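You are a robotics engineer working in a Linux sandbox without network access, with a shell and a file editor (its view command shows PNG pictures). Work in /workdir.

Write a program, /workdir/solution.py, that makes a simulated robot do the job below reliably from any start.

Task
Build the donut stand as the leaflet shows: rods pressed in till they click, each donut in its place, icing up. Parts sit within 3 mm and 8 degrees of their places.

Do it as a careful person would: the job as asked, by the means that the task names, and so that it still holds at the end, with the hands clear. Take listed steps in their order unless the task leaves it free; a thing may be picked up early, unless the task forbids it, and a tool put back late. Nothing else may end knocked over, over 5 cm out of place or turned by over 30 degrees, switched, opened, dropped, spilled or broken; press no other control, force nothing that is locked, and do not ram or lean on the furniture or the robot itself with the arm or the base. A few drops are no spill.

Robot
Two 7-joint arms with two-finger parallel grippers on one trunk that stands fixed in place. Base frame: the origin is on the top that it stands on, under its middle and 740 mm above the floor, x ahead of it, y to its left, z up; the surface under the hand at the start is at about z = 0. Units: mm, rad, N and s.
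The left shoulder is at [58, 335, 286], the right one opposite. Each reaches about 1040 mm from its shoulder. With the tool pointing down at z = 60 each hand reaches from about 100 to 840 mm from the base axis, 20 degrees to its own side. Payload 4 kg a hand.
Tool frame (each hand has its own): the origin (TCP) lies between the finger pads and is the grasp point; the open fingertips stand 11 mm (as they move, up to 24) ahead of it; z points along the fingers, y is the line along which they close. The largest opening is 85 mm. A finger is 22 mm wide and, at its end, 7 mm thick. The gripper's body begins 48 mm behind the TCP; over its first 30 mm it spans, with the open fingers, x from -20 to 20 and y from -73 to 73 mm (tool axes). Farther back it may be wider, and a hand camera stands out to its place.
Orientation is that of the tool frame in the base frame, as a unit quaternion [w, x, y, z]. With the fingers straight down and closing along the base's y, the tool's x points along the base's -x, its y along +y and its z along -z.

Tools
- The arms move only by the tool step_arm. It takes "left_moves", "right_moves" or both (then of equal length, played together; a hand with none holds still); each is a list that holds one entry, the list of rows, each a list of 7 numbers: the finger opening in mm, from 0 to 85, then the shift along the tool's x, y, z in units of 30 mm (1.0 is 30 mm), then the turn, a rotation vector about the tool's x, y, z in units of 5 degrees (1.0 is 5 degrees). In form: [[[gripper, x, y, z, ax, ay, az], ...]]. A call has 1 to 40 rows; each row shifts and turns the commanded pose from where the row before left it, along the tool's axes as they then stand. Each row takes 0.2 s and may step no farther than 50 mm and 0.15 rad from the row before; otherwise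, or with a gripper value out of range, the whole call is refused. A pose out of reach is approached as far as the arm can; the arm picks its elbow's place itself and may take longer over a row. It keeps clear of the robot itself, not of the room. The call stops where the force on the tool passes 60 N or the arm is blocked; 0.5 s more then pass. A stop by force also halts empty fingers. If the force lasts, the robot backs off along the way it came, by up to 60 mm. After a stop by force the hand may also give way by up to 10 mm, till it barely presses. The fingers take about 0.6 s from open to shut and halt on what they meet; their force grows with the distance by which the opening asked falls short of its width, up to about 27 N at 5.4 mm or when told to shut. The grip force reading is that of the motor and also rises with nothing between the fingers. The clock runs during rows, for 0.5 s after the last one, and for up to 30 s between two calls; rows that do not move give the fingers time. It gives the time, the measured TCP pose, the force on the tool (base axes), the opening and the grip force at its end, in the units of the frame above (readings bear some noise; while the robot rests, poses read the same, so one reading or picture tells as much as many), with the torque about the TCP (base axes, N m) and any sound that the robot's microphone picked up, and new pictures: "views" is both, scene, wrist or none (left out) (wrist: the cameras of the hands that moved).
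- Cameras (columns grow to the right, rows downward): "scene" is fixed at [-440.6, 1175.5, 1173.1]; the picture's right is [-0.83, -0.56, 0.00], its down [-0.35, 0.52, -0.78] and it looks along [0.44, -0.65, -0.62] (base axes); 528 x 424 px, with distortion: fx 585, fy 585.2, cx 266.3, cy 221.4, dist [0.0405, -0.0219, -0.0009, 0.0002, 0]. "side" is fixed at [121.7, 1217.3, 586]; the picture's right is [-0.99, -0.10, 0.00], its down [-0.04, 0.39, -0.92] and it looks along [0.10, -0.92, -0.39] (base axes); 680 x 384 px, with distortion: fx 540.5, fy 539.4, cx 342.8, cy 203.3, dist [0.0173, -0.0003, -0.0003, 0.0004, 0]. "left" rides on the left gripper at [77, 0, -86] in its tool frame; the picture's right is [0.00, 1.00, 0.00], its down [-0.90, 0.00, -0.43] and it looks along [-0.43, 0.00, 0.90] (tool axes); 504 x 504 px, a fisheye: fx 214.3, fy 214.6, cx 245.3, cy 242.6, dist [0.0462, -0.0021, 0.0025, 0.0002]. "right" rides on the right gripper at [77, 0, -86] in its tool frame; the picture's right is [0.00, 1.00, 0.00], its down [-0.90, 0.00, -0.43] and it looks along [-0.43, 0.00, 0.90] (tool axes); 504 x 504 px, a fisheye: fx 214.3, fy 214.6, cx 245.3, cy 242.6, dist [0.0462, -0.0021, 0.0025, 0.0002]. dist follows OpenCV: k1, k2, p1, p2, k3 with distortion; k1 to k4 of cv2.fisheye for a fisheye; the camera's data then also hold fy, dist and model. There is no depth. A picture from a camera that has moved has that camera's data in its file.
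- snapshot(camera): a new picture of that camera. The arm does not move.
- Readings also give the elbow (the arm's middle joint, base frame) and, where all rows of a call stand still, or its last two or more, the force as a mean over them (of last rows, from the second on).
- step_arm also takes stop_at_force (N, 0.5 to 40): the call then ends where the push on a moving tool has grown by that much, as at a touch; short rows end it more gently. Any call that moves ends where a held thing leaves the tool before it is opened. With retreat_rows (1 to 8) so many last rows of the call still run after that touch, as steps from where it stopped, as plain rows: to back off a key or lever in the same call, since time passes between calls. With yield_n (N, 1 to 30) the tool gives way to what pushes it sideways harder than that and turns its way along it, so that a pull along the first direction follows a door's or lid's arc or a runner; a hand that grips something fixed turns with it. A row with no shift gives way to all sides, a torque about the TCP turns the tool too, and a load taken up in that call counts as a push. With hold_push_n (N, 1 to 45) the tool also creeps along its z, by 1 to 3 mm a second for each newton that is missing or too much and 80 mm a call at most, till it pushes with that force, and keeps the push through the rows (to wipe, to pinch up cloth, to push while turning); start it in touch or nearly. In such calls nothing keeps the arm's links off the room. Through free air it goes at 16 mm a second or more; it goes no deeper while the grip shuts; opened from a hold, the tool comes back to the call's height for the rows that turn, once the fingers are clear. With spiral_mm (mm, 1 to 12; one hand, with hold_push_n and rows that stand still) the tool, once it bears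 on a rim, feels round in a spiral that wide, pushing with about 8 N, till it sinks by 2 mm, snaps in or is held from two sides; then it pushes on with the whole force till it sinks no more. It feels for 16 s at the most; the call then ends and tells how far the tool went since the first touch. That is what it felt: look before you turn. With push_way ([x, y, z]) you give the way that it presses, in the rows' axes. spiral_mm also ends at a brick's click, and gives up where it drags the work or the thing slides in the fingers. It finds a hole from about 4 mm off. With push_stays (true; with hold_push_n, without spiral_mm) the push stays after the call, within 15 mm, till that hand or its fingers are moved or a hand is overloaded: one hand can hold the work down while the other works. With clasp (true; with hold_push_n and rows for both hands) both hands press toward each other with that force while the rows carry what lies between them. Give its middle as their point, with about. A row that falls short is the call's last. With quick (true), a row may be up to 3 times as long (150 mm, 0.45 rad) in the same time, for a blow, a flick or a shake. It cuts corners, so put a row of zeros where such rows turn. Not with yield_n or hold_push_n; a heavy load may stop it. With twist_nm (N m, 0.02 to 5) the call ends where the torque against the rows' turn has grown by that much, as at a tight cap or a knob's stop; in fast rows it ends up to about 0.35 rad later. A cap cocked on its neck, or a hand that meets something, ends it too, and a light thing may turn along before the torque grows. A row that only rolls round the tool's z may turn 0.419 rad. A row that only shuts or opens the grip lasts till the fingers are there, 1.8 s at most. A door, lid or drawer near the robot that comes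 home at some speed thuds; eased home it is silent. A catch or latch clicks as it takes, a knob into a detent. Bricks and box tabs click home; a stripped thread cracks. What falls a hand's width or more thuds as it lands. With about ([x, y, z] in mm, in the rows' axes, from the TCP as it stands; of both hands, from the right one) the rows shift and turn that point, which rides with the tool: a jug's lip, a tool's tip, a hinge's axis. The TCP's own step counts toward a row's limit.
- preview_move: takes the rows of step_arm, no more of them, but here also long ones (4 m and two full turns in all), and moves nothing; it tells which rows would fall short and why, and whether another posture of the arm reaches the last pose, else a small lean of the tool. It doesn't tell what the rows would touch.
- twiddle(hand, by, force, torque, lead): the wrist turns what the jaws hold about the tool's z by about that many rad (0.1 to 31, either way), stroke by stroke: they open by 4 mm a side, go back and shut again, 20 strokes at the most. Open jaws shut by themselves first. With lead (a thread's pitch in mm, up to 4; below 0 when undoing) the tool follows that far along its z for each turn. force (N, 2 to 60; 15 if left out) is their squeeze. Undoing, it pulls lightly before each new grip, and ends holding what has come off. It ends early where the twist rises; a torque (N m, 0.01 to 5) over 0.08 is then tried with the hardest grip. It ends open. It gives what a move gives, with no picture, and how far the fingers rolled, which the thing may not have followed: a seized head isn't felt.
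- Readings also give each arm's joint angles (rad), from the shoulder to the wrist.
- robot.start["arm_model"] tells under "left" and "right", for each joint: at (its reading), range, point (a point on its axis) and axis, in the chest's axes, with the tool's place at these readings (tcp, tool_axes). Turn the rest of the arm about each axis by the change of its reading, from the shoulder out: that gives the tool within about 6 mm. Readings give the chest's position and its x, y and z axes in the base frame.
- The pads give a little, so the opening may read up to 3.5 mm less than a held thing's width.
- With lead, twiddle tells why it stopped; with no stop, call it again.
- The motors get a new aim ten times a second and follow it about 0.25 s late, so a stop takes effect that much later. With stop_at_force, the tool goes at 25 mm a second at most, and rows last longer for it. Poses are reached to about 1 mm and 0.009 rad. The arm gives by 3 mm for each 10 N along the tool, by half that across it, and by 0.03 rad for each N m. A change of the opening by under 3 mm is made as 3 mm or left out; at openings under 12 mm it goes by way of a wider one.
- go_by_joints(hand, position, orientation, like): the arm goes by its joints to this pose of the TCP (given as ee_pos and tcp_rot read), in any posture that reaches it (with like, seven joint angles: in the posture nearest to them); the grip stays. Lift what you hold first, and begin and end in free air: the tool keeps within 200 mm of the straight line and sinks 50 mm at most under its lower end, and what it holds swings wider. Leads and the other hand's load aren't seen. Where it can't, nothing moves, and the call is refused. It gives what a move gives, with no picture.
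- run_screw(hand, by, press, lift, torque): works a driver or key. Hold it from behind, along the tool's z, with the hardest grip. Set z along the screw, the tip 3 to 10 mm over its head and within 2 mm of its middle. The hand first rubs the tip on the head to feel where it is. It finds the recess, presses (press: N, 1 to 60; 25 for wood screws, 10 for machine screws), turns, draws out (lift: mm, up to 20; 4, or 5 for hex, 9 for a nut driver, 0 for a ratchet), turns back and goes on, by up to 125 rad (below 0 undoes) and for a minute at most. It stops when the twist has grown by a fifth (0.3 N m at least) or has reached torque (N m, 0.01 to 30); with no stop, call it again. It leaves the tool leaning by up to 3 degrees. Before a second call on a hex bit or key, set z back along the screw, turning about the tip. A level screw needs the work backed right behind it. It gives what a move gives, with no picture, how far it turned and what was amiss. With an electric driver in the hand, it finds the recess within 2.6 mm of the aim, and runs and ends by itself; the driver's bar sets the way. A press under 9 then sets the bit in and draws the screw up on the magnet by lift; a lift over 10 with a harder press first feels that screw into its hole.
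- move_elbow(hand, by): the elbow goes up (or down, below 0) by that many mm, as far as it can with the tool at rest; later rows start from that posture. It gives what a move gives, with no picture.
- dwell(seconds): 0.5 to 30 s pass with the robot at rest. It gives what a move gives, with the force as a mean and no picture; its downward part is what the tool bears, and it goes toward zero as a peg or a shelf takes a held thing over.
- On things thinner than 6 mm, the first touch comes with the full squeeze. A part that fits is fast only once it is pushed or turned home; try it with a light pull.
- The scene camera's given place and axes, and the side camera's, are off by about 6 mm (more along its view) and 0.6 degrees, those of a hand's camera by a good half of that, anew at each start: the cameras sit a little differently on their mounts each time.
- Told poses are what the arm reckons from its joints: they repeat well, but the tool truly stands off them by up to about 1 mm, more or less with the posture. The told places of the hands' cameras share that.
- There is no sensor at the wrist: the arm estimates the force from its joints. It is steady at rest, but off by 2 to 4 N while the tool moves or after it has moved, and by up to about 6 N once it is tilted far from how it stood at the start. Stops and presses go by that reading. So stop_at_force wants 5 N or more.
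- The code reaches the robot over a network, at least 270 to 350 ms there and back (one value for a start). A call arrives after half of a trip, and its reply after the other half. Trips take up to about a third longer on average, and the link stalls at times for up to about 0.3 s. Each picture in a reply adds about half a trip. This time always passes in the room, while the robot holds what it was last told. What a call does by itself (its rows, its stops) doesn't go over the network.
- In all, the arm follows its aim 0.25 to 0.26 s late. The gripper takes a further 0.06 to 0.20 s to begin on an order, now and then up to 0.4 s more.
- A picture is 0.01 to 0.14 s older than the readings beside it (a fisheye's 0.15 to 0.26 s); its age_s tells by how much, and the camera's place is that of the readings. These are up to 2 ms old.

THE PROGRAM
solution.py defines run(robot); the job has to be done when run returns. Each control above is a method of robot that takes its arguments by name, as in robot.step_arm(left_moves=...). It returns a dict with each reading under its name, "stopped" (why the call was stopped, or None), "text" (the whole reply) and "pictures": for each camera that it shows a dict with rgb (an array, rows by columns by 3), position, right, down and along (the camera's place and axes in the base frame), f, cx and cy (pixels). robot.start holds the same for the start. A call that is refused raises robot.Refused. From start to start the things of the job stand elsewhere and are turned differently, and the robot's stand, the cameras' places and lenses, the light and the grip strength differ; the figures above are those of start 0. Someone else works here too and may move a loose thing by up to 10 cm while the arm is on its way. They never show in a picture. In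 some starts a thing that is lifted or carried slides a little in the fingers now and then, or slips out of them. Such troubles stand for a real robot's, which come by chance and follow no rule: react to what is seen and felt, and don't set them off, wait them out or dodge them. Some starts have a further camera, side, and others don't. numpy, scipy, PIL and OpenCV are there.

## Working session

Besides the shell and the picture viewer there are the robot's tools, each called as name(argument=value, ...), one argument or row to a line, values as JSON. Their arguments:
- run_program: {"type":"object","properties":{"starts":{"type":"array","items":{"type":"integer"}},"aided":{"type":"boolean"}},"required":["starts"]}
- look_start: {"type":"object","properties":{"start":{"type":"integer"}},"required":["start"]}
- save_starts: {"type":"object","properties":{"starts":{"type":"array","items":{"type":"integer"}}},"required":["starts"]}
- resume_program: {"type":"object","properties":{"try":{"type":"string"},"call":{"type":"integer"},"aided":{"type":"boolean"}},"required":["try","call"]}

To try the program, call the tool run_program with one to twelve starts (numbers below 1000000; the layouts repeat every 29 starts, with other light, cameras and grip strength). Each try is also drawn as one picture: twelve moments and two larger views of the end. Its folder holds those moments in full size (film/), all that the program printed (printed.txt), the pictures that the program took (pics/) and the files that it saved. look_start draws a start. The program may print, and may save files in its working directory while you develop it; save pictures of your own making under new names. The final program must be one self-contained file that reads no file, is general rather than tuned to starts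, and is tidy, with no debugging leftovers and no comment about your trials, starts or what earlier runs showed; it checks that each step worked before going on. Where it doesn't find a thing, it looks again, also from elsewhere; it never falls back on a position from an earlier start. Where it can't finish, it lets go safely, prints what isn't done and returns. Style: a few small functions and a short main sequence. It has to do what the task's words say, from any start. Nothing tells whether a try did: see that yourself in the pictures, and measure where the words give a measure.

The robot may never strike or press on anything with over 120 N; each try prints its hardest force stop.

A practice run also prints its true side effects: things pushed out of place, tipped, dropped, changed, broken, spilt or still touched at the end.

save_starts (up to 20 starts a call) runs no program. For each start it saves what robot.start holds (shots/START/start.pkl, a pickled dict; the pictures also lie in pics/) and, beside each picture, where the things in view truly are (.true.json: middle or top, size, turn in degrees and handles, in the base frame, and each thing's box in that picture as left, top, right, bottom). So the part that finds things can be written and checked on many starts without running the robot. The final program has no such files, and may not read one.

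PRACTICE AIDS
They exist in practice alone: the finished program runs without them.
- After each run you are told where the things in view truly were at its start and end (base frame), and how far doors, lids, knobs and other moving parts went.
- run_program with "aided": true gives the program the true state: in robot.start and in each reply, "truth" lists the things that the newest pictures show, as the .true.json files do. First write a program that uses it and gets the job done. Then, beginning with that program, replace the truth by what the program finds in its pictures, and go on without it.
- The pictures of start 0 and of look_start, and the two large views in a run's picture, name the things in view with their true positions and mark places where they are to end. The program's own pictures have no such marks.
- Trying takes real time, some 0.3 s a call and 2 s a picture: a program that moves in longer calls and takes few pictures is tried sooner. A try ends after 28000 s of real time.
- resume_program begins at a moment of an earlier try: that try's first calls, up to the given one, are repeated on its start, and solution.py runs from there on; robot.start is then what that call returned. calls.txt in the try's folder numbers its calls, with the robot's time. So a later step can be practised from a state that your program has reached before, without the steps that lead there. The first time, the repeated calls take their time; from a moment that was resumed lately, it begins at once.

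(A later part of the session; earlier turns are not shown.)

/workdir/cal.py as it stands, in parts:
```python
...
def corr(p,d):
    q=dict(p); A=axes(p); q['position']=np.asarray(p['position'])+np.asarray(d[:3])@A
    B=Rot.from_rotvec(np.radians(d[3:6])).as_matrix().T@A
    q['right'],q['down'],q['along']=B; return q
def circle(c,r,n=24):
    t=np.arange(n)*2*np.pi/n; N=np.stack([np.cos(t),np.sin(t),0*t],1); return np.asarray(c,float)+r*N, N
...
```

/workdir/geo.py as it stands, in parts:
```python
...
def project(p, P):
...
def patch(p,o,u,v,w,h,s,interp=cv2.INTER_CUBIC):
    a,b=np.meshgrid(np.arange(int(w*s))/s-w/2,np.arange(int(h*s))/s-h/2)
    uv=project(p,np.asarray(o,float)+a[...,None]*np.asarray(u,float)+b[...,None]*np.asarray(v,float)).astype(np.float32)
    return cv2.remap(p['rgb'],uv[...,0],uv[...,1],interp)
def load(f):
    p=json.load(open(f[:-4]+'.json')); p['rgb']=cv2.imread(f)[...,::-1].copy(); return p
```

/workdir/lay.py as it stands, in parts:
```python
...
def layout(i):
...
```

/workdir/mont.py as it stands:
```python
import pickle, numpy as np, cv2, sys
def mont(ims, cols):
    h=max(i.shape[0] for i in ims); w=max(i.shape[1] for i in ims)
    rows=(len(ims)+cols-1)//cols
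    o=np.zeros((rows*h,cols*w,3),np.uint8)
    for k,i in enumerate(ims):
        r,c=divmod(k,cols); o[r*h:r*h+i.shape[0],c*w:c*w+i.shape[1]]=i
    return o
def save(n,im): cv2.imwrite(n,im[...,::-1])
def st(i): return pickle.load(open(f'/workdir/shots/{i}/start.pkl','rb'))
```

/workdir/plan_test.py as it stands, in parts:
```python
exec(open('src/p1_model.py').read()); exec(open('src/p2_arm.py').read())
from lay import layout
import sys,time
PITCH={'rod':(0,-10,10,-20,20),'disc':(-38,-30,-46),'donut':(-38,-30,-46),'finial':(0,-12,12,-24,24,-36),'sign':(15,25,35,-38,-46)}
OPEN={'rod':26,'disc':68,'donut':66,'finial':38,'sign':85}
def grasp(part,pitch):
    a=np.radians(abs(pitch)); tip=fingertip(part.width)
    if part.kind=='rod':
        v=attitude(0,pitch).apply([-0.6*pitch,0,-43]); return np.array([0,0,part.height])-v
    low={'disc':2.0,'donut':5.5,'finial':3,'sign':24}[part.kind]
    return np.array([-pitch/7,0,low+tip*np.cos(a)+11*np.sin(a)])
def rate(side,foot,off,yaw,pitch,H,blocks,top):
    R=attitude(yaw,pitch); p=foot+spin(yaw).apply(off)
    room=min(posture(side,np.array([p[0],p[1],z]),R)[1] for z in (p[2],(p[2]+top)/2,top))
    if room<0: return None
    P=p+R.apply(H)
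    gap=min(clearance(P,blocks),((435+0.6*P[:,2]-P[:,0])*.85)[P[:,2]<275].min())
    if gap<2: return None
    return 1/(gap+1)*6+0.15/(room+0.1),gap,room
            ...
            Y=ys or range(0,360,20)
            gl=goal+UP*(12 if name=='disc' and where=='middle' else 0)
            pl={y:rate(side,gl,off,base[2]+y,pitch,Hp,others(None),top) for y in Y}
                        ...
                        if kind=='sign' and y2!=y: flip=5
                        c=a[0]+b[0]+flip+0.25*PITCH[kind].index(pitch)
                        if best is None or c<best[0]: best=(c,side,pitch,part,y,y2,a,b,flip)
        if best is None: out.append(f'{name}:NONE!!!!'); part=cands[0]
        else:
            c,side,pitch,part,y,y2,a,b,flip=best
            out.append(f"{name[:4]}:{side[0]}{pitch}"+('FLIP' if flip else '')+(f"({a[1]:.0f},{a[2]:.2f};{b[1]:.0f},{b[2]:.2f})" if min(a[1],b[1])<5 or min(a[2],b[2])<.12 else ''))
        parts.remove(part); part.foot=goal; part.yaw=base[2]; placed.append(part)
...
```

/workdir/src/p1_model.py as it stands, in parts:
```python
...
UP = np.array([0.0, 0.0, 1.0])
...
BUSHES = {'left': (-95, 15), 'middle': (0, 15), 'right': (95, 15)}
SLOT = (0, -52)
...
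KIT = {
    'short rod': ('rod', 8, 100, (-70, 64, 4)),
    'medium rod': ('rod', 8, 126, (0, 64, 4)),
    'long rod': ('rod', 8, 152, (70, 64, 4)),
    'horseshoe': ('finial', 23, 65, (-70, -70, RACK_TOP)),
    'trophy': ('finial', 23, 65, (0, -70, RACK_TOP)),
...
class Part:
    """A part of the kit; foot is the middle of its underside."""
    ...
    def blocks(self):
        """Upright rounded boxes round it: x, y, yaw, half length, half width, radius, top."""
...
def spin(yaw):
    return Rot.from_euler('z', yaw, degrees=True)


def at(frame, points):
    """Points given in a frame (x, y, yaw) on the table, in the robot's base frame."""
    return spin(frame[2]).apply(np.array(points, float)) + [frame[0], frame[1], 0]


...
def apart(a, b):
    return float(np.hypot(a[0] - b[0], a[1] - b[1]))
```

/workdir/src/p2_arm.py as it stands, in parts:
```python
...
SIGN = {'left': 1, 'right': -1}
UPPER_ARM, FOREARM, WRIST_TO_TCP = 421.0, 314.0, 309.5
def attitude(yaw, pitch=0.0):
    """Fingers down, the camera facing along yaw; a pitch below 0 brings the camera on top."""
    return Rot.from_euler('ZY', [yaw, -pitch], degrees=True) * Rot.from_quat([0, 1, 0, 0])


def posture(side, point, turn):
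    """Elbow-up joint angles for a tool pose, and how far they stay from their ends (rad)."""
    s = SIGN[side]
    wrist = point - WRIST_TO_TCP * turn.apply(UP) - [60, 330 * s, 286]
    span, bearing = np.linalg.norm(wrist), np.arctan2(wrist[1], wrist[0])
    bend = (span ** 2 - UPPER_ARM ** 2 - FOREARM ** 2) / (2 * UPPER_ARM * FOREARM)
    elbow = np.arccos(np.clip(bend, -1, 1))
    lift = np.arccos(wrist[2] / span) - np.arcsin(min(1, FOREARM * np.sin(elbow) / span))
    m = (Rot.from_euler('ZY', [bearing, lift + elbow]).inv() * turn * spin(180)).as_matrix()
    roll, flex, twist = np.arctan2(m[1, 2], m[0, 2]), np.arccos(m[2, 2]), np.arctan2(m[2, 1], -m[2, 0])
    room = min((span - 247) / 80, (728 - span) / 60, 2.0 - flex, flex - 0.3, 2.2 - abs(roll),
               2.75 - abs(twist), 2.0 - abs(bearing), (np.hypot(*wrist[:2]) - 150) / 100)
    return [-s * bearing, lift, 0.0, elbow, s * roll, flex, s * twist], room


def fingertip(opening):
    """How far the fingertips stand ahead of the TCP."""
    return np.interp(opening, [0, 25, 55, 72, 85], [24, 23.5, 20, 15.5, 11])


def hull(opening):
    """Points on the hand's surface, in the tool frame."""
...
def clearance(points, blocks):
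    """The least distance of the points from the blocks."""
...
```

```bash
cd /workdir && python3 - <<'E'
import re
s=open('src/p2_arm.py').read()
a=s.index('def posture'); b=s.index('def fingertip')
s=s[:a]+'''def posture(side, point, turn, swivel=0.0):
    """Joint angles for a tool pose, the elbow swivelled from on top, and their room to their ends."""
    def zyz(m):
        return np.arctan2(m[1, 2], m[0, 2]), np.arccos(np.clip(m[2, 2], -1, 1)), np.arctan2(m[2, 1], -m[2, 0])

    s = SIGN[side]
    wrist = point - WRIST_TO_TCP * turn.apply(UP) - [60, 330 * s, 286]
    span, bearing = np.linalg.norm(wrist), np.arctan2(wrist[1], wrist[0])
    elbow = np.arccos(np.clip((span ** 2 - UPPER_ARM ** 2 - FOREARM ** 2) / (2 * UPPER_ARM * FOREARM), -1, 1))
    lift = np.arccos(wrist[2] / span) - np.arcsin(min(1, FOREARM * np.sin(elbow) / span))
    upper = Rot.from_rotvec(swivel * wrist / span) * Rot.from_euler('ZY', [bearing, lift])
    a, b, c = zyz(upper.as_matrix()) if swivel else (bearing, lift, 0.0)
    if abs(c) > np.pi / 2:
        a, b, c = a - np.pi * np.sign(a), -b, c - np.pi * np.sign(c)
    roll, flex, twist = zyz(((upper * Rot.from_euler('y', elbow)).inv() * turn * spin(180)).as_matrix())
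    room = min((span - 247) / 80, (728 - span) / 60, 2.0 - flex, flex - 0.3, 2.5 - abs(roll),
               2.85 - abs(twist), 2.0 - abs(bearing), (np.hypot(*wrist[:2]) - 150) / 100)
    return [-s * a, b, s * c, elbow, s * roll, flex, s * twist], room


'''+s[b:]
open('src/p2_arm.py','w').write(s)
t=open('plan_test.py').read()
t=t.replace("'disc':(-38,-30,-46),'donut':(-38,-30,-46)","'disc':(-36,-28,0,-15),'donut':(-36,-28,0,-15)").replace("(15,25,35,-38,-46)","(15,8,25,35,-38,-46)")
t=t.replace("room=min(posture(side,np.array([p[0],p[1],z]),R)[1] for z in (p[2],(p[2]+top)/2,top))","room=max(min(posture(side,np.array([p[0],p[1],z]),R,sw)[1] for z in (p[2],top)) for sw in SW)")
t=t.replace("import sys,time","import sys,time,os\nSW=eval(os.environ.get('SW','(0,)'))")
t=t.replace("gl=goal+UP*(12 if name=='disc' and where=='middle' else 0)","""gl=goal.copy(); drop=0
            if kind in('disc','donut'):
                P=off+attitude(0,pitch).apply(Hp); rt=[p for p in placed if p.kind=='rod' and apart(p.foot,goal)<5][0]
                over=P[np.hypot(P[:,0],P[:,1])<8,2].min(initial=999)
                drop=max(0,rt.foot[2]+rt.height+4-over-goal[2]); gl[2]+=drop""")
t=t.replace("c=a[0]+b[0]+flip+0.25*PITCH[kind].index(pitch)","c=a[0]+b[0]+flip+0.15*PITCH[kind].index(pitch)+drop/25").replace("a,b,flip)","a,b,flip,drop)").replace("a,b,flip=best","a,b,flip,drop=best").replace("+('FLIP' if flip else '')","+('FLIP' if flip else '')+(f'v{drop:.0f}' if drop>5 else '')").replace("min(a[1],b[1])<5 or","min(a[1],b[1])<3.5 or")
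open('plan_test.py','w').write(t)
E
(python3 plan_test.py $(seq 0 2 28) > v/pa.txt 2>&1 &  python3 plan_test.py $(seq 1 2 28) > v/pb.txt 2>&1; wait); sort -n v/pa.txt v/pb.txt | sed 's/\(stra\|choc\|vani\):[lr]-\(36\|28\) //g'; echo; (SW="(0,.5,-.5)" python3 plan_test.py 3 6 10 12 13 > v/pa.txt 2>&1 &  SW="(0,.5,-.5)" python3 plan_test.py 15 18 20 25 0 > v/pb.txt 2>&1; wait); sort -n v/pa.txt v/pb.txt | sed 's/\(stra\|choc\|vani\):[lr]-\(36\|28\) //g'
```

```text
0 medi:l-10 long:r0 shor:l0 disc:l-36(9,0.52;13,0.12) disc:l-28 disc:l-36 rose:l-12 hors:l0 trop:l0 sign:r35FLIP 8
1 medi:r10 long:r-10 shor:r-10 disc:l-36 disc:r-28(16,0.24;4,0.05) disc:l-36 choc:r-28(18,0.22;5,0.09) vani:l-28(11,0.08;7,0.35) stra:r-36(17,0.41;11,0.06) choc:r-28(25,0.46;11,0.07) rose:r12 hors:r12(16,0.04;4,0.50) trop:r12 sign:r35FLIP 7
2 medi:r-10 long:r0 shor:l-10 disc:l-15v40 disc:l-28 disc:l-36 rose:l-12 hors:l0 trop:l0 sign:l25FLIP 8
3 medi:r-10 long:r0 shor:r10 disc:r-15v40 disc:r-15v66 disc:r-28(12,0.41;5,0.03) rose:r12 hors:r12 trop:r12 sign:NONE!!!! 6
4 medi:r-10 long:r-10 shor:r10 disc:r-15v40 disc:r-28(15,0.48;4,0.02) disc:r-36(20,0.41;13,0.04) stra:r-15v25 vani:r-15 chocolate:NONE!!!! rose:r0 hors:r0 trop:r0 sign:r35 4
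5 medi:r-10 long:r20 shor:r20 disc:r-15v40 disc:r-15v66(15,0.24;4,0.12) disc:NONE!!!! stra:r-15v25 vani:r-15 rose:r24 hors:r0(22,0.02;4,0.23) trop:r0(19,0.14;4,0.06) sign:r25 3
6 medi:r-10 long:r0 shor:l0 disc:l-36(20,0.41;13,0.01) disc:l-28 disc:l-36 rose:l-12 hors:l0 trop:l0 sign:NONE!!!! 7
7 medi:r10 long:r0 shor:r0 disc:l-36 disc:l-28 disc:l-36(16,0.11;13,0.01) rose:l-12 hors:l0 trop:l0 sign:l15 7
8 medi:l-10 long:r0 shor:l0 disc:l-36(12,0.44;13,0.04) disc:l-28 disc:l-36 rose:l-12 hors:l0 trop:l0 sign:r25FLIP 8
9 medi:r-10 long:r0 shor:l-10 disc:l-36 disc:l-28 disc:l-36(15,0.10;13,0.31) choc:r0 rose:l-24 hors:l0 trop:l-12 sign:r25FLIP 9
10 medi:r-10 long:r0 shor:l0 disc:r-28(14,0.07;5,0.56) disc:l-28 disc:l-36 rose:r-12(27,0.09;4,0.30) hors:l0 trop:l0 sign:NONE!!!! 7
11 medi:l-20 long:r-10 shor:l-10 disc:l-36 disc:l-28 disc:l-36 stra:r-28(12,0.62;5,0.10) rose:l-12 hors:l0 trop:l-12 sign:r35FLIP 7
12 medi:r-10 long:r0 shor:l-10 disc:r-28(10,0.10;5,0.55) disc:l-28(14,0.64;4,0.05) disc:l-36 vani:r-36(8,0.11;11,0.49) rose:l0 hors:l12 trop:l0 sign:NONE!!!! 6
13 medi:r-10 long:r-10 shor:l-10 disc:l-36 disc:l-28 disc:l-36 rose:r24 hors:l0 trop:l-12 sign:NONE!!!! 8
14 medi:r-10 long:r0 shor:r0 disc:l-36 disc:l-28 disc:l-28(7,0.54;5,0.04) rose:l-12 hors:l0 trop:l0 sign:r35FLIP 7
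15 medi:r-10 long:r0 shor:r10 disc:r-36(15,0.38;13,0.06) disc:r-28 disc:r-36(30,0.14;13,0.10) rose:r12 hors:r12 trop:r12 sign:NONE!!!! 6
16 medi:l-10 long:r0 shor:l10 disc:l-36 disc:l-28 disc:l-28(34,0.55;5,0.11) rose:l-12 hors:l0 trop:l0 sign:r25FLIP 7
17 medi:r10 long:r0 shor:r0 disc:l-36 disc:l-28 disc:r-15v14 rose:l-24 hors:l0 trop:l-12 sign:r35FLIP 7
18 medi:r-10 long:r0 shor:l-10 disc:r-36(16,0.07;13,0.37) disc:l-28 disc:l-36 rose:l-12 hors:l0 trop:l0 sign:NONE!!!! 7
19 medi:r10 long:r0 shor:r-10 disc:l-36 disc:l-28 disc:l-36(14,0.23;13,0.09) stra:r-28(12,0.62;5,0.09) rose:r12(27,0.03;4,0.49) hors:l0 trop:l-12 sign:r35FLIP 7
20 medi:r-10 long:r0 shor:r-10 disc:l-36 disc:r-28 disc:r-28(15,0.12;5,0.17) choc:r0 rose:r-12 hors:l-12 trop:r-12(19,0.11;4,0.43) sign:NONE!!!! 8
21 medi:r-10 long:r0 shor:l-10 disc:l-36(19,0.61;13,0.05) disc:l-28 disc:l-36 rose:l-12 hors:l0 trop:l0 sign:l15(17,0.41;9,0.03) 7
22 medi:r-10 long:r0 shor:l-10 disc:l-28(20,0.59;5,0.03) disc:l-28 disc:l-36 rose:l0 hors:l0 trop:l0 sign:l25 7
23 medi:r10 long:r0 shor:r0 disc:l-36(18,0.58;11,0.04) disc:l-28(16,0.55;4,0.07) disc:l-36(18,0.44;13,0.01) rose:l-12 hors:l12 trop:l0 sign:l15 6
24 medi:l-10 long:r0 shor:l0 disc:l-36(20,0.40;13,0.12) disc:l-28 disc:l-36 rose:l-12 hors:l0 trop:l0 sign:r25FLIP 7
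25 medi:l-10 long:r0 shor:l-10 disc:l-36 disc:l-28 disc:l-36(26,0.62;13,0.08) rose:l-12 hors:l0(22,0.55;4,0.12) trop:l0 sign:NONE!!!! 7
26 medi:r-10 long:r0 shor:r0 disc:l-36 disc:l-28 disc:r-28(13,0.01;5,0.36) rose:l12 hors:l0 trop:l0 sign:r25FLIP(71,0.32;27,0.10) 6
27 medi:r-10 long:r0 shor:l-10 disc:l-28(16,0.53;5,0.09) disc:l-28 disc:l-36 rose:l-12 hors:l0 trop:l0 sign:l25FLIP 7
28 medi:l-10 long:r0 shor:r10 disc:l-36 disc:l-28 disc:l-28(35,0.51;5,0.06) rose:l-12(16,0.53;4,0.09) hors:l0(22,0.55;4,0.07) trop:l0 sign:l25FLIP 6

0 medi:r0 long:r0 shor:l0 disc:l-36 disc:r-28 disc:l-36 rose:l-12 hors:l0 trop:l-12 sign:r35FLIP 13
3 medi:r-10 long:r0 shor:r0 disc:r-36 disc:r-28 disc:r-36 rose:r0 hors:r0 trop:r0 sign:NONE!!!! 8
6 medi:r-10 long:r0 shor:l0 disc:l-36 disc:l-28 disc:r-36 rose:l-12 hors:l0 trop:l0 sign:NONE!!!! 11
10 medi:r0 long:r0 shor:l0 disc:l-36 disc:r-28 disc:l-36 rose:r12 hors:l0 trop:l-12 sign:NONE!!!! 11
12 medi:r0 long:r0 shor:l-10 disc:l-36 disc:l-28 disc:l-36 vani:r-36(8,0.11;11,0.61) rose:l0 hors:r0 trop:l0 sign:NONE!!!! 11
13 medi:r0 long:r0 shor:r0 disc:l-36 disc:l-28 disc:r-36 rose:r-24 hors:l0 trop:l-12 sign:NONE!!!! 13
15 medi:r0 long:r0 shor:r0 disc:r-36 disc:r-28 disc:r-36 rose:r0 hors:r0 trop:r0 sign:NONE!!!! 8
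18 medi:r0 long:r0 shor:r0 disc:l-36 disc:l-28 disc:l-36 rose:l-12 hors:l0 trop:l0 sign:NONE!!!! 11
20 medi:r0 long:r0 shor:r0 disc:l-36 disc:r-28 disc:r-36 rose:r0 hors:l-24 trop:r12 sign:NONE!!!! 13
25 medi:l-10 long:r0 shor:r0 disc:l-36 disc:l-28 disc:l-36 rose:l-12 hors:l0 trop:l0 sign:NONE!!!! 12
```

```bash
cd /workdir && python3 -c "
from mont import *
from geo import *
o=[]
for i,c in [(0,'scene'),(0,'side'),(12,'side'),(12,'scene'),(3,'side'),(4,'scene')]:
    p=st(i)['pictures'][c]; im=np.clip(255*(p['rgb']/255.)**.6,0,255).astype(np.uint8); im=cv2.resize(im,None,fx=2,fy=2,interpolation=cv2.INTER_CUBIC)
    for z in (0,100,200,300,400,500):
        for x in (-100,0,100):
            u=(project(p,[x,0,z])*2+.5).astype(int); cv2.circle(im,tuple(map(int,u)),3,(255,255,0) if x==0 else (0,255,0) if x>0 else (255,0,0),-1)
    u=(project(p,[0,0,200])*2).astype(int); x0=int(np.clip(u[0]-250,0,im.shape[1]-500)); y0=int(np.clip(u[1]-280,0,im.shape[0]-520)); o.append(im[y0:y0+520,x0:x0+500])
save('v/a.png',mont(o,3))
"
```

```text
(no output)
```

View /workdir/v/a.png

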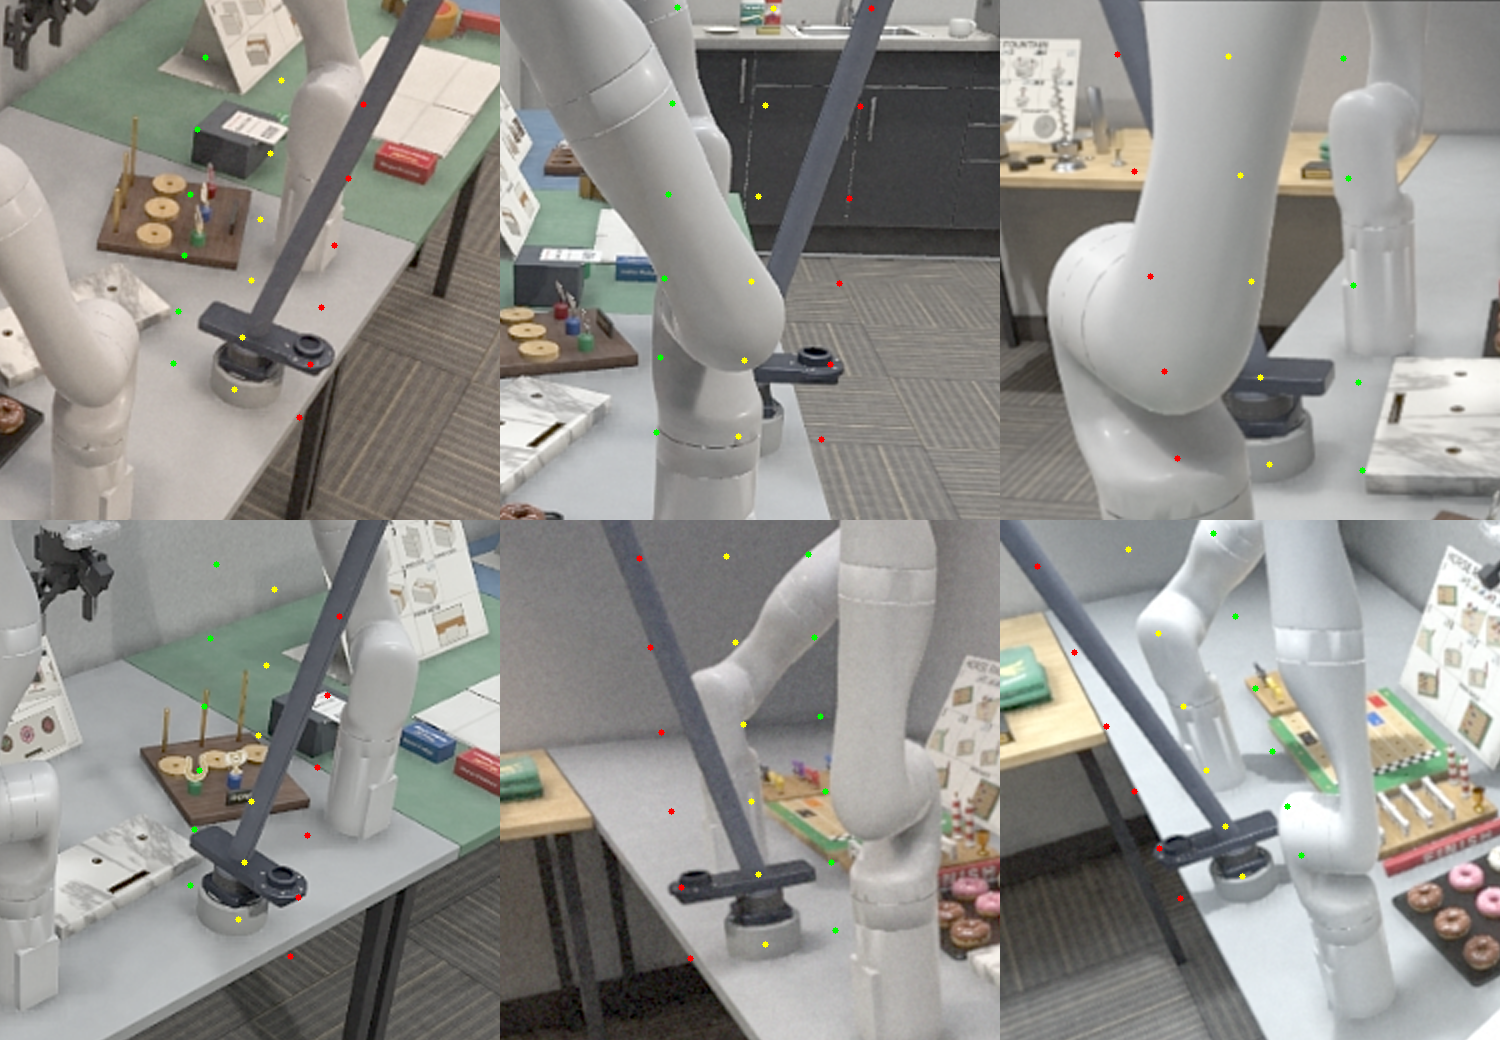

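```bash
cd /workdir && cat > sign_test.py <<'E'
exec(open('plan_test.py').read().split('def rate')[0])
for i in range(29):
    L=layout(i); base=L['base']; rack=(*np.mean(L['discs'],0)[:2],list(L['fin'].values())[0][2])
    sign=Part('sign',at(rack,KIT['sign'][3]),rack[2])
    fixed=[(0,0,0,0,0,58,80),(-20,0,0,95,34,0,110),(-100,0,0,100,0,25,2000),(60,330,0,0,0,58,400),(60,-330,0,0,0,58,400)]
    B=[]
    for k,n in (('left',3),('middle',4),('right',2)):
        B+=Part('vanilla',at(base,[*BUSHES[k],35+26*(n-1)])).blocks()+Part('rose',at(base,[*BUSHES[k],36+26*n]),base[2]).blocks()
    goal=at(base,[*SLOT,6]); H=hull(84); res=[]
    def rate(side,foot,yaw,pitch,blocks):
        off=grasp(sign,pitch)+[0,0,3]; R=attitude(yaw,pitch); p=foot+spin(yaw).apply(off)
        room=max(min(posture(side,np.array([p[0],p[1],z]),R,sw)[1] for z in (p[2],260)) for sw in (0,.5,-.5,.9,-.9))
        P=p+R.apply(H)
        return room,min(clearance(P,blocks),((435+0.6*P[:,2]-P[:,0])*.85)[P[:,2]<275].min())
    for side in SIGN:
        for pitch in (6,12,20,30,-38,-46):
            for y in (90,270):
                a=rate(side,sign.foot,rack[2]+y,pitch,fixed)
                for y2 in (90,270):
                    b=rate(side,goal,base[2]+y2,pitch,fixed+B)
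                    if min(a[0],b[0])>0 and min(a[1],b[1])>2: res.append((y!=y2,-min(a[0],b[0],min(a[1],b[1])/30),f"{side[0]}{pitch}{'F' if y!=y2 else ''}({a[0]:.2f},{a[1]:.0f};{b[0]:.2f},{b[1]:.0f})"))
    res.sort(); print(i,base,[r[2] for r in res if not r[0]][:2],[r[2] for r in res if r[0]][:2])
E
python3 sign_test.py
```

```text
0 (279.0, 38.0, -113.0) [] ['r30F(0.41,48;0.48,36)', 'r-38F(0.39,39;0.41,32)']
1 (266.0, -164.0, 18.0) [] ['r30F(0.54,100;0.36,36)', 'r-46F(0.43,77;0.24,41)']
2 (228.0, 44.0, -29.0) [] ['l30F(0.49,55;0.49,36)', 'l20F(0.46,37;0.55,18)']
3 (277.0, -353.0, -87.0) [] []
4 (233.0, -538.0, 19.0) ['r20(0.48,100;0.52,18)', 'r30(0.37,100;0.36,36)'] ['r20F(0.41,100;0.52,18)', 'r12F(0.54,100;0.57,8)']
5 (236.0, -374.0, 88.0) ['r20(0.34,100;0.52,18)', 'r12(0.48,100;0.51,8)'] ['r20F(0.59,100;0.52,18)', 'r30F(0.60,100;0.45,36)']
6 (193.0, 34.0, -116.0) [] ['r20F(0.18,65;0.40,6)', 'l12F(0.35,51;0.10,8)']
7 (253.0, 38.0, 71.0) ['l20(0.52,19;0.47,18)', 'l30(0.43,18;0.30,36)'] ['r30F(0.54,76;0.61,36)', 'r-38F(0.50,77;0.55,32)']
8 (318.0, 101.0, -89.0) [] ['r30F(0.44,49;0.54,36)', 'r-38F(0.40,43;0.35,32)']
9 (268.0, -34.0, -159.0) [] ['r20F(0.45,96;0.55,18)', 'r30F(0.49,95;0.43,36)']
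10 (258.0, 35.0, -67.0) [] ['l20F(0.31,62;0.57,10)', 'l12F(0.22,48;0.53,8)']
11 (237.0, -30.0, 34.0) [] ['r-46F(0.40,26;0.19,41)', 'r30F(0.14,24;0.54,36)']
12 (173.0, 93.0, -86.0) ['l20(0.47,36;0.15,9)', 'l12(0.54,39;0.09,8)'] ['l20F(0.30,52;0.15,9)', 'l12F(0.42,48;0.09,8)']
13 (278.0, -55.0, -33.0) [] []
14 (238.0, 34.0, 83.0) [] ['r30F(0.49,59;0.51,36)', 'r-38F(0.44,60;0.43,32)']
15 (354.0, -359.0, -88.0) [] []
16 (247.0, 30.0, 165.0) [] ['l20F(0.36,61;0.37,18)', 'l12F(0.35,47;0.54,8)']
17 (277.0, 8.0, 33.0) [] ['r30F(0.47,62;0.54,36)', 'r-46F(0.37,63;0.24,41)']
18 (201.0, 26.0, -86.0) [] []
19 (221.0, -9.0, 53.0) [] ['r20F(0.46,95;0.57,18)', 'r30F(0.48,96;0.45,36)']
20 (324.0, -117.0, -81.0) [] ['r12F(0.19,97;0.08,8)']
21 (290.0, 42.0, -89.0) ['l20(0.48,27;0.56,18)', 'l30(0.39,21;0.49,15)'] ['r30F(0.48,58;0.48,15)', 'l12F(0.36,47;0.52,8)']
22 (245.0, 35.0, -20.0) ['l20(0.45,33;0.54,18)', 'l30(0.35,29;0.41,36)'] ['l20F(0.34,49;0.54,18)', 'l12F(0.45,45;0.53,8)']
23 (217.0, 80.0, 36.0) ['l20(0.53,38;0.48,18)', 'l30(0.43,37;0.30,36)'] ['r30F(0.55,91;0.62,36)', 'r20F(0.44,89;0.60,18)']
24 (224.0, 41.0, -139.0) [] ['r30F(0.49,69;0.45,27)', 'r20F(0.19,68;0.55,18)']
25 (350.0, 35.0, 104.0) [] []
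26 (252.0, 58.0, 152.0) ['l20(0.53,10;0.59,18)', 'l12(0.56,13;0.48,8)'] ['l12F(0.28,79;0.48,8)', 'r20F(0.37,83;0.23,18)']
27 (281.0, 32.0, -19.0) [] ['l20F(0.35,54;0.53,18)', 'l30F(0.30,62;0.41,36)']
28 (280.0, 40.0, 99.0) [] ['l20F(0.48,36;0.58,18)', 'l30F(0.50,51;0.47,16)']
```

```bash
cd /workdir && python3 - <<'E'
t=open('sign_test.py').read()
a=t.index("    def rate")
t=t[:a]+'''    def rate(side,foot,yaw,pitch,blocks,H,off):
        R=attitude(yaw,pitch); p=foot+spin(yaw).apply(off)
        room=max(min(posture(side,np.array([p[0],p[1],z]),R,sw)[1] for z in (p[2],260)) for sw in (0,.5,-.5))
        P=p+R.apply(H)
        return room,min(clearance(P,blocks),((435+0.6*P[:,2]-P[:,0])*.85)[P[:,2]<275].min())
    H=hull(14)
    for side in SIGN:
        for pitch in (0,8,-8,14,-14,20,-20,26,-26,32,-32):
          for end in (-29,-22,22,29):
            a=np.radians(abs(pitch)); off=np.array([end-pitch/7,0,25+24*np.cos(a)+11*np.sin(a)])
            for y in (0,180):
                b=rate(side,goal,base[2]+y,pitch,fixed+B,H,off)
                if b[0]<0 or b[1]<2: continue
                a=rate(side,sign.foot,rack[2]+y,pitch,fixed,H,off)
                if a[0]>0 and a[1]>2: res.append((-min(a[0],b[0],min(a[1],b[1])/30),f"{side[0]}{pitch},{end},{y}({a[0]:.2f},{a[1]:.0f};{b[0]:.2f},{b[1]:.0f})"))
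    res.sort(); print(i,len(res),[r[1] for r in res][:3],flush=True)
'''
open('sign_test2.py','w').write(t)
E
python3 sign_test2.py
```

```text
0 0 []
1 9 ['r-20,29,0(0.41,100;0.24,5)', 'r20,-29,180(0.49,100;0.52,5)', 'r-26,22,0(0.49,100;0.23,5)']
2 8 ['l-20,29,180(0.32,7;0.32,3)', 'l20,-29,0(0.31,7;0.32,3)', 'l-20,22,180(0.33,3;0.36,3)']
3 2 ['r-26,22,0(0.26,100;0.16,5)', 'r26,-22,180(0.40,100;0.16,5)']
4 16 ['r-20,29,0(0.33,100;0.40,5)', 'r20,-29,180(0.33,100;0.49,5)', 'r-26,22,0(0.24,100;0.45,5)']
5 10 ['r26,-22,180(0.37,100;0.23,5)', 'r20,-29,180(0.47,100;0.14,5)', 'r-14,29,180(0.11,100;0.17,5)']
6 2 ['r-26,22,180(0.03,51;0.20,2)', 'r26,-22,0(0.03,53;0.26,2)']
7 16 ['l-14,29,180(0.52,73;0.57,5)', 'l14,-29,0(0.52,99;0.57,5)', 'r-14,29,180(0.26,73;0.30,5)']
8 2 ['l-14,29,180(0.37,19;0.03,5)', 'l14,-29,0(0.18,35;0.03,5)']
9 10 ['l14,-29,0(0.27,57;0.57,5)', 'l-14,29,180(0.53,57;0.37,5)', 'l-20,29,180(0.40,59;0.41,3)']
10 4 ['r26,-22,180(0.09,57;0.59,5)', 'r-26,22,0(0.09,51;0.15,5)', 'l-14,29,180(0.49,16;0.08,5)']
11 7 ['l14,-29,0(0.49,25;0.52,5)', 'l-20,29,180(0.42,8;0.57,3)', 'l20,-29,0(0.42,31;0.57,3)']
12 6 ['r-14,29,180(0.33,68;0.21,5)', 'r14,-29,0(0.41,100;0.45,5)', 'r-20,29,180(0.40,78;0.18,3)']
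13 0 []
14 14 ['l-14,29,180(0.45,41;0.57,5)', 'l14,-29,0(0.45,67;0.57,5)', 'l-20,29,180(0.38,51;0.49,3)']
15 10 ['r-20,29,0(0.42,100;0.21,5)', 'r20,-29,180(0.49,100;0.53,5)', 'r26,-22,180(0.39,100;0.45,5)']
16 8 ['l-14,29,180(0.43,22;0.54,5)', 'l-20,29,180(0.30,25;0.52,3)', 'l20,-29,0(0.17,25;0.53,3)']
17 10 ['l-14,29,180(0.59,40;0.42,5)', 'l14,-29,0(0.59,63;0.57,5)', 'l-20,29,180(0.53,50;0.49,3)']
18 8 ['r-20,29,180(0.20,85;0.29,3)', 'r20,-29,0(0.30,92;0.43,3)', 'r-20,22,180(0.18,82;0.30,3)']
19 8 ['l-14,29,180(0.53,66;0.57,5)', 'l14,-29,0(0.40,66;0.57,5)', 'l20,-29,0(0.42,71;0.57,3)']
20 13 ['r14,-29,180(0.43,100;0.16,5)', 'r-14,29,0(0.26,92;0.15,5)', 'l-20,29,180(0.41,47;0.32,3)']
21 10 ['l-14,29,180(0.50,61;0.21,5)', 'l14,-29,0(0.50,90;0.21,5)', 'r-14,29,180(0.24,61;0.42,5)']
22 14 ['l14,-29,0(0.45,97;0.44,5)', 'r14,-29,0(0.36,97;0.58,5)', 'l-14,29,180(0.45,64;0.44,5)']
23 18 ['l14,-29,0(0.47,100;0.60,5)', 'r14,-29,0(0.47,100;0.36,5)', 'l-14,29,180(0.47,92;0.30,5)']
24 14 ['l14,-29,0(0.40,78;0.48,5)', 'l-20,29,180(0.32,63;0.17,3)', 'l20,-29,0(0.32,80;0.53,3)']
25 10 ['l14,-29,0(0.32,46;0.47,5)', 'l-14,29,180(0.41,22;0.45,5)', 'l-20,29,180(0.32,32;0.34,3)']
26 16 ['l-14,29,180(0.51,75;0.35,5)', 'r-14,29,180(0.24,75;0.50,5)', 'l14,-29,0(0.51,100;0.56,5)']
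27 10 ['l-14,29,180(0.41,33;0.43,5)', 'l14,-29,0(0.27,47;0.43,5)', 'l-20,29,180(0.31,40;0.47,3)']
28 8 ['l14,-29,0(0.19,12;0.55,5)', 'l-14,29,180(0.41,12;0.52,5)', 'l-20,29,180(0.30,14;0.42,3)']
```

```bash
cd /workdir && python3 - <<'E'
for f in ('sign_test.py','sign_test2.py'):
    t=open(f).read()
    t=t.replace("for z in (p[2],260))","for z in (p[2],150 if len(blocks)<8 else 250))").replace(",0,0,0,58,400)",",0,0,0,54,400)")
    open(f,'w').write(t)
E
python3 sign_test.py > v/pa.txt & python3 sign_test2.py > v/pb.txt; wait; paste -d'\n' v/pa.txt v/pb.txt | awk 'NR%2{a=$0;next}{print a " || " $0}' | grep ') \[\] ' | cut -c1-250
python3 -c "
from mont import *
from geo import *
import glob
RACK=(294,-280.5,-70.2)
o=[]
R=Rot.from_euler('z',RACK[2],degrees=True)
c=R.apply([0,-120,31])+[294,-280.5,0]
import cal
d=np.load('d0r.npy')
for f in sorted(glob.glob('runs/00[4-8]_start0/pics/*_right.png')):
    p=cal.corr(load(f),d); v=np.array(p['position'])-c; n=R.apply([0,1,0]); s=v@n/np.linalg.norm(v)
    u=project(p,c)
    if abs(s)>.45 and np.linalg.norm(v)<260 and 0<u[1]<280 and 20<u[0]<480:
        im=patch(p,c,R.apply([-np.sign(s),0,0]),[0,0,-1],100,50,4); im=np.clip(255*(im/255.)**.6,0,255).astype(np.uint8); cv2.putText(im,f[5:8]+f[-14:-10]+(' back' if s>0 else ' front'),(5,20),0,.6,(255,255,0)); o.append(im)
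save('v/a.png',mont(o[:12],4))
"
```

```text
0 (279.0, 38.0, -113.0) [] ['r-38F(0.69,43;0.41,32)', 'r30F(0.41,52;0.48,36)'] || 0 0 []
1 (266.0, -164.0, 18.0) [] ['r30F(0.71,100;0.36,36)', 'r-46F(0.68,77;0.24,41)'] || 1 13 ['r-20,29,0(0.41,100;0.25,5)', 'r20,-29,180(0.61,100;0.53,5)', 'r-26,22,0(0.49,100;0.23,5)']
2 (228.0, 44.0, -29.0) [] ['l20F(0.74,41;0.55,18)', 'l30F(0.75,59;0.52,36)'] || 2 8 ['l-14,29,180(0.44,6;0.40,5)', 'l14,-29,0(0.35,6;0.40,5)', 'l-20,29,180(0.32,11;0.32,3)']
3 (277.0, -353.0, -87.0) [] [] || 3 2 ['r-26,22,0(0.28,100;0.16,5)', 'r26,-22,180(0.61,100;0.16,5)']
6 (193.0, 34.0, -116.0) [] ['r20F(0.18,69;0.40,6)', 'l12F(0.65,55;0.10,8)'] || 6 2 ['r-26,22,180(0.03,55;0.20,2)', 'r26,-22,0(0.03,57;0.28,2)']
8 (318.0, 101.0, -89.0) [] ['r30F(0.44,53;0.54,36)', 'r-38F(0.70,47;0.35,32)'] || 8 2 ['l-14,29,180(0.37,23;0.03,5)', 'l14,-29,0(0.32,39;0.03,5)']
10 (258.0, 35.0, -67.0) [] ['l20F(0.68,66;0.57,10)', 'l12F(0.64,52;0.53,8)'] || 10 4 ['r26,-22,180(0.09,61;0.59,5)', 'r-26,22,0(0.09,55;0.15,5)', 'l-14,29,180(0.49,20;0.08,5)']
11 (237.0, -30.0, 34.0) [] ['l20F(0.40,21;0.34,18)', 'l12F(0.52,8;0.52,8)'] || 11 7 ['l14,-29,0(0.50,29;0.55,5)', 'l-20,29,180(0.42,12;0.57,3)', 'l20,-29,0(0.42,35;0.57,3)']
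13 (278.0, -55.0, -33.0) [] ['l12F(0.18,22;0.60,8)', 'l20F(0.11,35;0.51,18)'] || 13 0 []
14 (238.0, 34.0, 83.0) [] ['l20F(0.55,62;0.57,18)', 'r30F(0.61,63;0.54,36)'] || 14 14 ['l-14,29,180(0.45,45;0.60,5)', 'l14,-29,0(0.45,71;0.60,5)', 'l-20,29,180(0.38,55;0.52,3)']
15 (354.0, -359.0, -88.0) [] [] || 15 10 ['r-20,29,0(0.44,100;0.21,5)', 'r20,-29,180(0.54,100;0.56,5)', 'r26,-22,180(0.52,100;0.48,5)']
16 (247.0, 30.0, 165.0) [] ['l20F(0.65,65;0.37,18)', 'l12F(0.65,51;0.57,8)'] || 16 8 ['l14,-29,0(0.21,26;0.54,5)', 'l-14,29,180(0.43,26;0.54,5)', 'l-20,29,180(0.30,29;0.53,3)']
17 (277.0, 8.0, 33.0) [] ['r30F(0.64,66;0.56,36)', 'l12F(0.31,50;0.54,8)'] || 17 10 ['l-14,29,180(0.59,44;0.42,5)', 'l14,-29,0(0.59,67;0.59,5)', 'l-20,29,180(0.53,54;0.49,3)']
18 (201.0, 26.0, -86.0) [] [] || 18 8 ['r-20,29,180(0.20,89;0.29,3)', 'r20,-29,0(0.30,96;0.46,3)', 'r-20,22,180(0.18,86;0.30,3)']
19 (221.0, -9.0, 53.0) [] ['r20F(0.54,99;0.60,18)', 'r30F(0.66,96;0.47,36)'] || 19 8 ['l-14,29,180(0.53,70;0.57,5)', 'l14,-29,0(0.52,70;0.57,5)', 'l20,-29,0(0.42,75;0.60,3)']
20 (324.0, -117.0, -81.0) [] ['r12F(0.19,100;0.08,8)'] || 20 15 ['r14,-29,180(0.43,100;0.16,5)', 'l-14,29,180(0.43,55;0.34,5)', 'r-14,29,0(0.26,96;0.15,5)']
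24 (224.0, 41.0, -139.0) [] ['r30F(0.67,73;0.47,31)', 'r20F(0.19,72;0.55,18)'] || 24 15 ['l14,-29,0(0.40,82;0.48,5)', 'l-20,29,180(0.32,67;0.17,3)', 'l20,-29,0(0.32,80;0.53,3)']
25 (350.0, 35.0, 104.0) [] [] || 25 10 ['l14,-29,0(0.41,50;0.50,5)', 'l-14,29,180(0.41,26;0.47,5)', 'l-20,29,180(0.32,36;0.37,3)']
27 (281.0, 32.0, -19.0) [] ['l20F(0.64,58;0.56,18)', 'l30F(0.56,66;0.43,36)'] || 27 10 ['l-14,29,180(0.41,37;0.43,5)', 'l14,-29,0(0.41,51;0.43,5)', 'l-20,29,180(0.31,44;0.47,3)']
28 (280.0, 40.0, 99.0) [] ['l20F(0.75,40;0.59,18)', 'l30F(0.75,55;0.50,16)'] || 28 8 ['l14,-29,0(0.33,16;0.58,5)', 'l-14,29,180(0.41,16;0.54,5)', 'l-20,29,180(0.30,18;0.45,3)']Traceback (most recent call last):
  File "<string>", line 16, in <module>
    save('v/a.png',mont(o[:12],4))
                   ~~~~^^^^^^^^^^
  File "/workdir/mont.py", line 3, in mont
    h=max(i.shape[0] for i in ims); w=max(i.shape[1] for i in ims)
ValueError: max() iterable argument is empty
```

View /workdir/v/a.png

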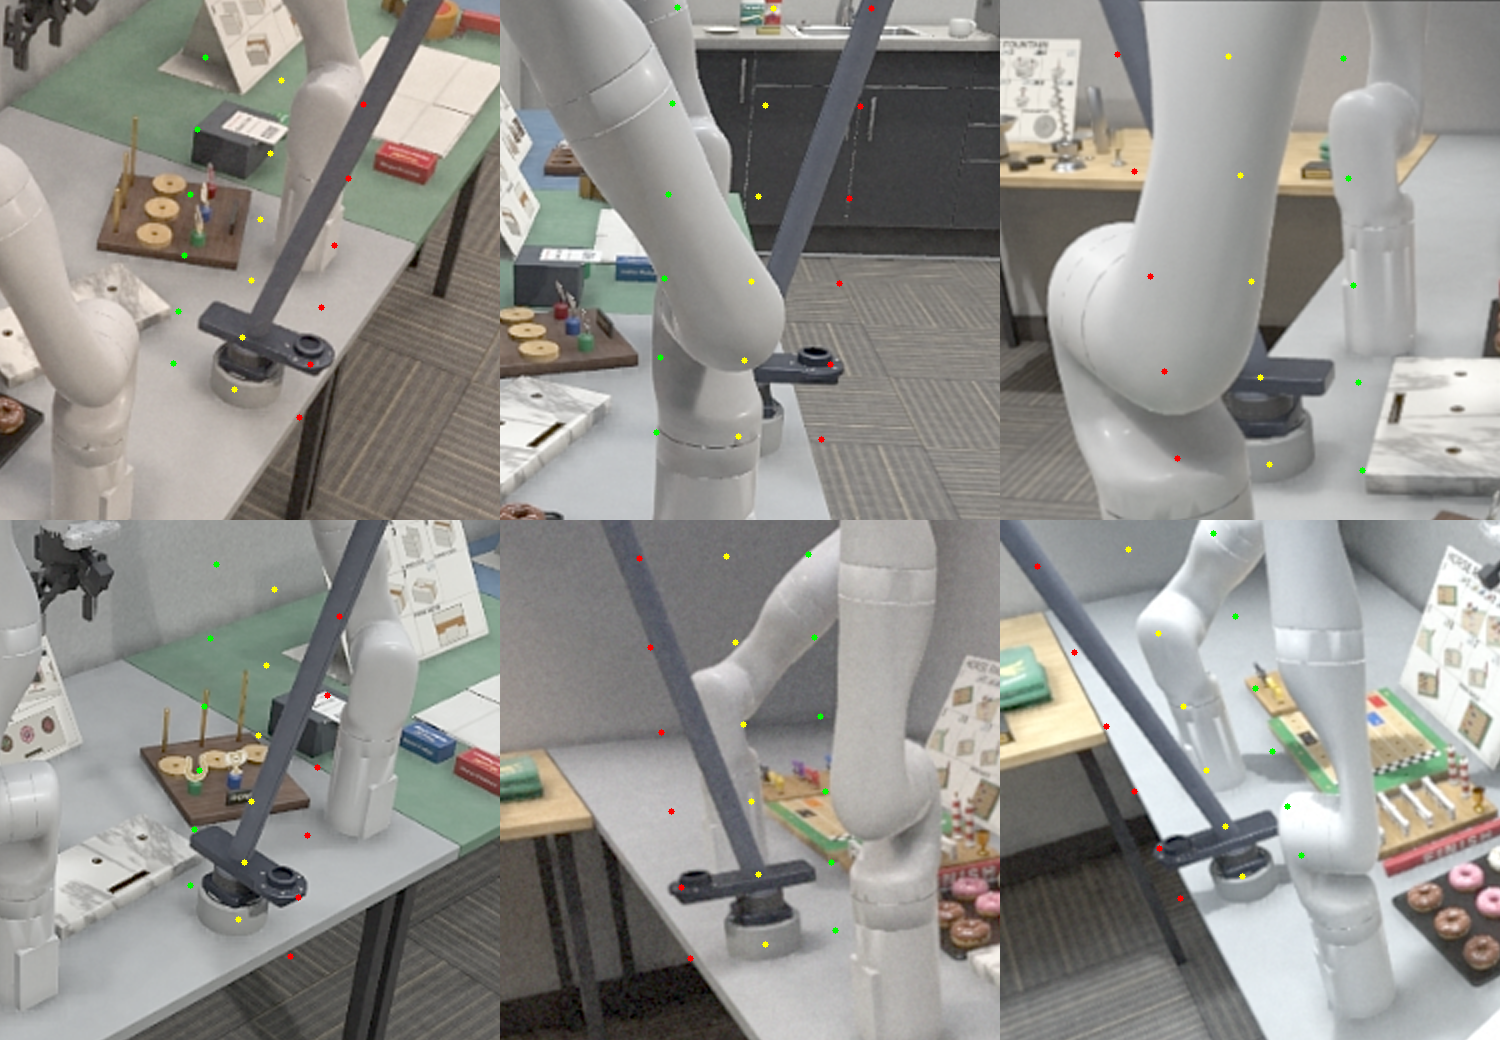

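```bash
cd /workdir && python3 -c "
from mont import *
from geo import *
import glob
RACK=(294,-280.5,-70.2)
o=[]
R=Rot.from_euler('z',RACK[2],degrees=True)
c=R.apply([0,-120,31])+[294,-280.5,0]
import cal
d=np.load('d0r.npy')
L=[]
for f in sorted(glob.glob('runs/00[3-8]_start0/pics/*_right.png')):
    p=cal.corr(load(f),d); v=np.array(p['position'])-c; n=R.apply([0,1,0]); s=v@n/np.linalg.norm(v)
    u=project(p,c)
    if 0<u[1]<290 and 20<u[0]<480: L.append((abs(s)/np.linalg.norm(v),s,f,p))
L.sort(key=lambda x:-x[0])
for _,s,f,p in [l for l in L if l[1]>0][:6]+[l for l in L if l[1]<0][:6]:
        im=patch(p,c,R.apply([-np.sign(s),0,0]),[0,0,-1],100,60,4); im=np.clip(255*(im/255.)**.6,0,255).astype(np.uint8); cv2.putText(im,f[5:8]+' '+f[-13:-10]+(' back' if s>0 else ' front')+' %.2f'%s,(5,20),0,.6,(255,255,0)); o.append(im)
save('v/a.png',mont(o[:12],3))
"
```

```text
(no output)
```

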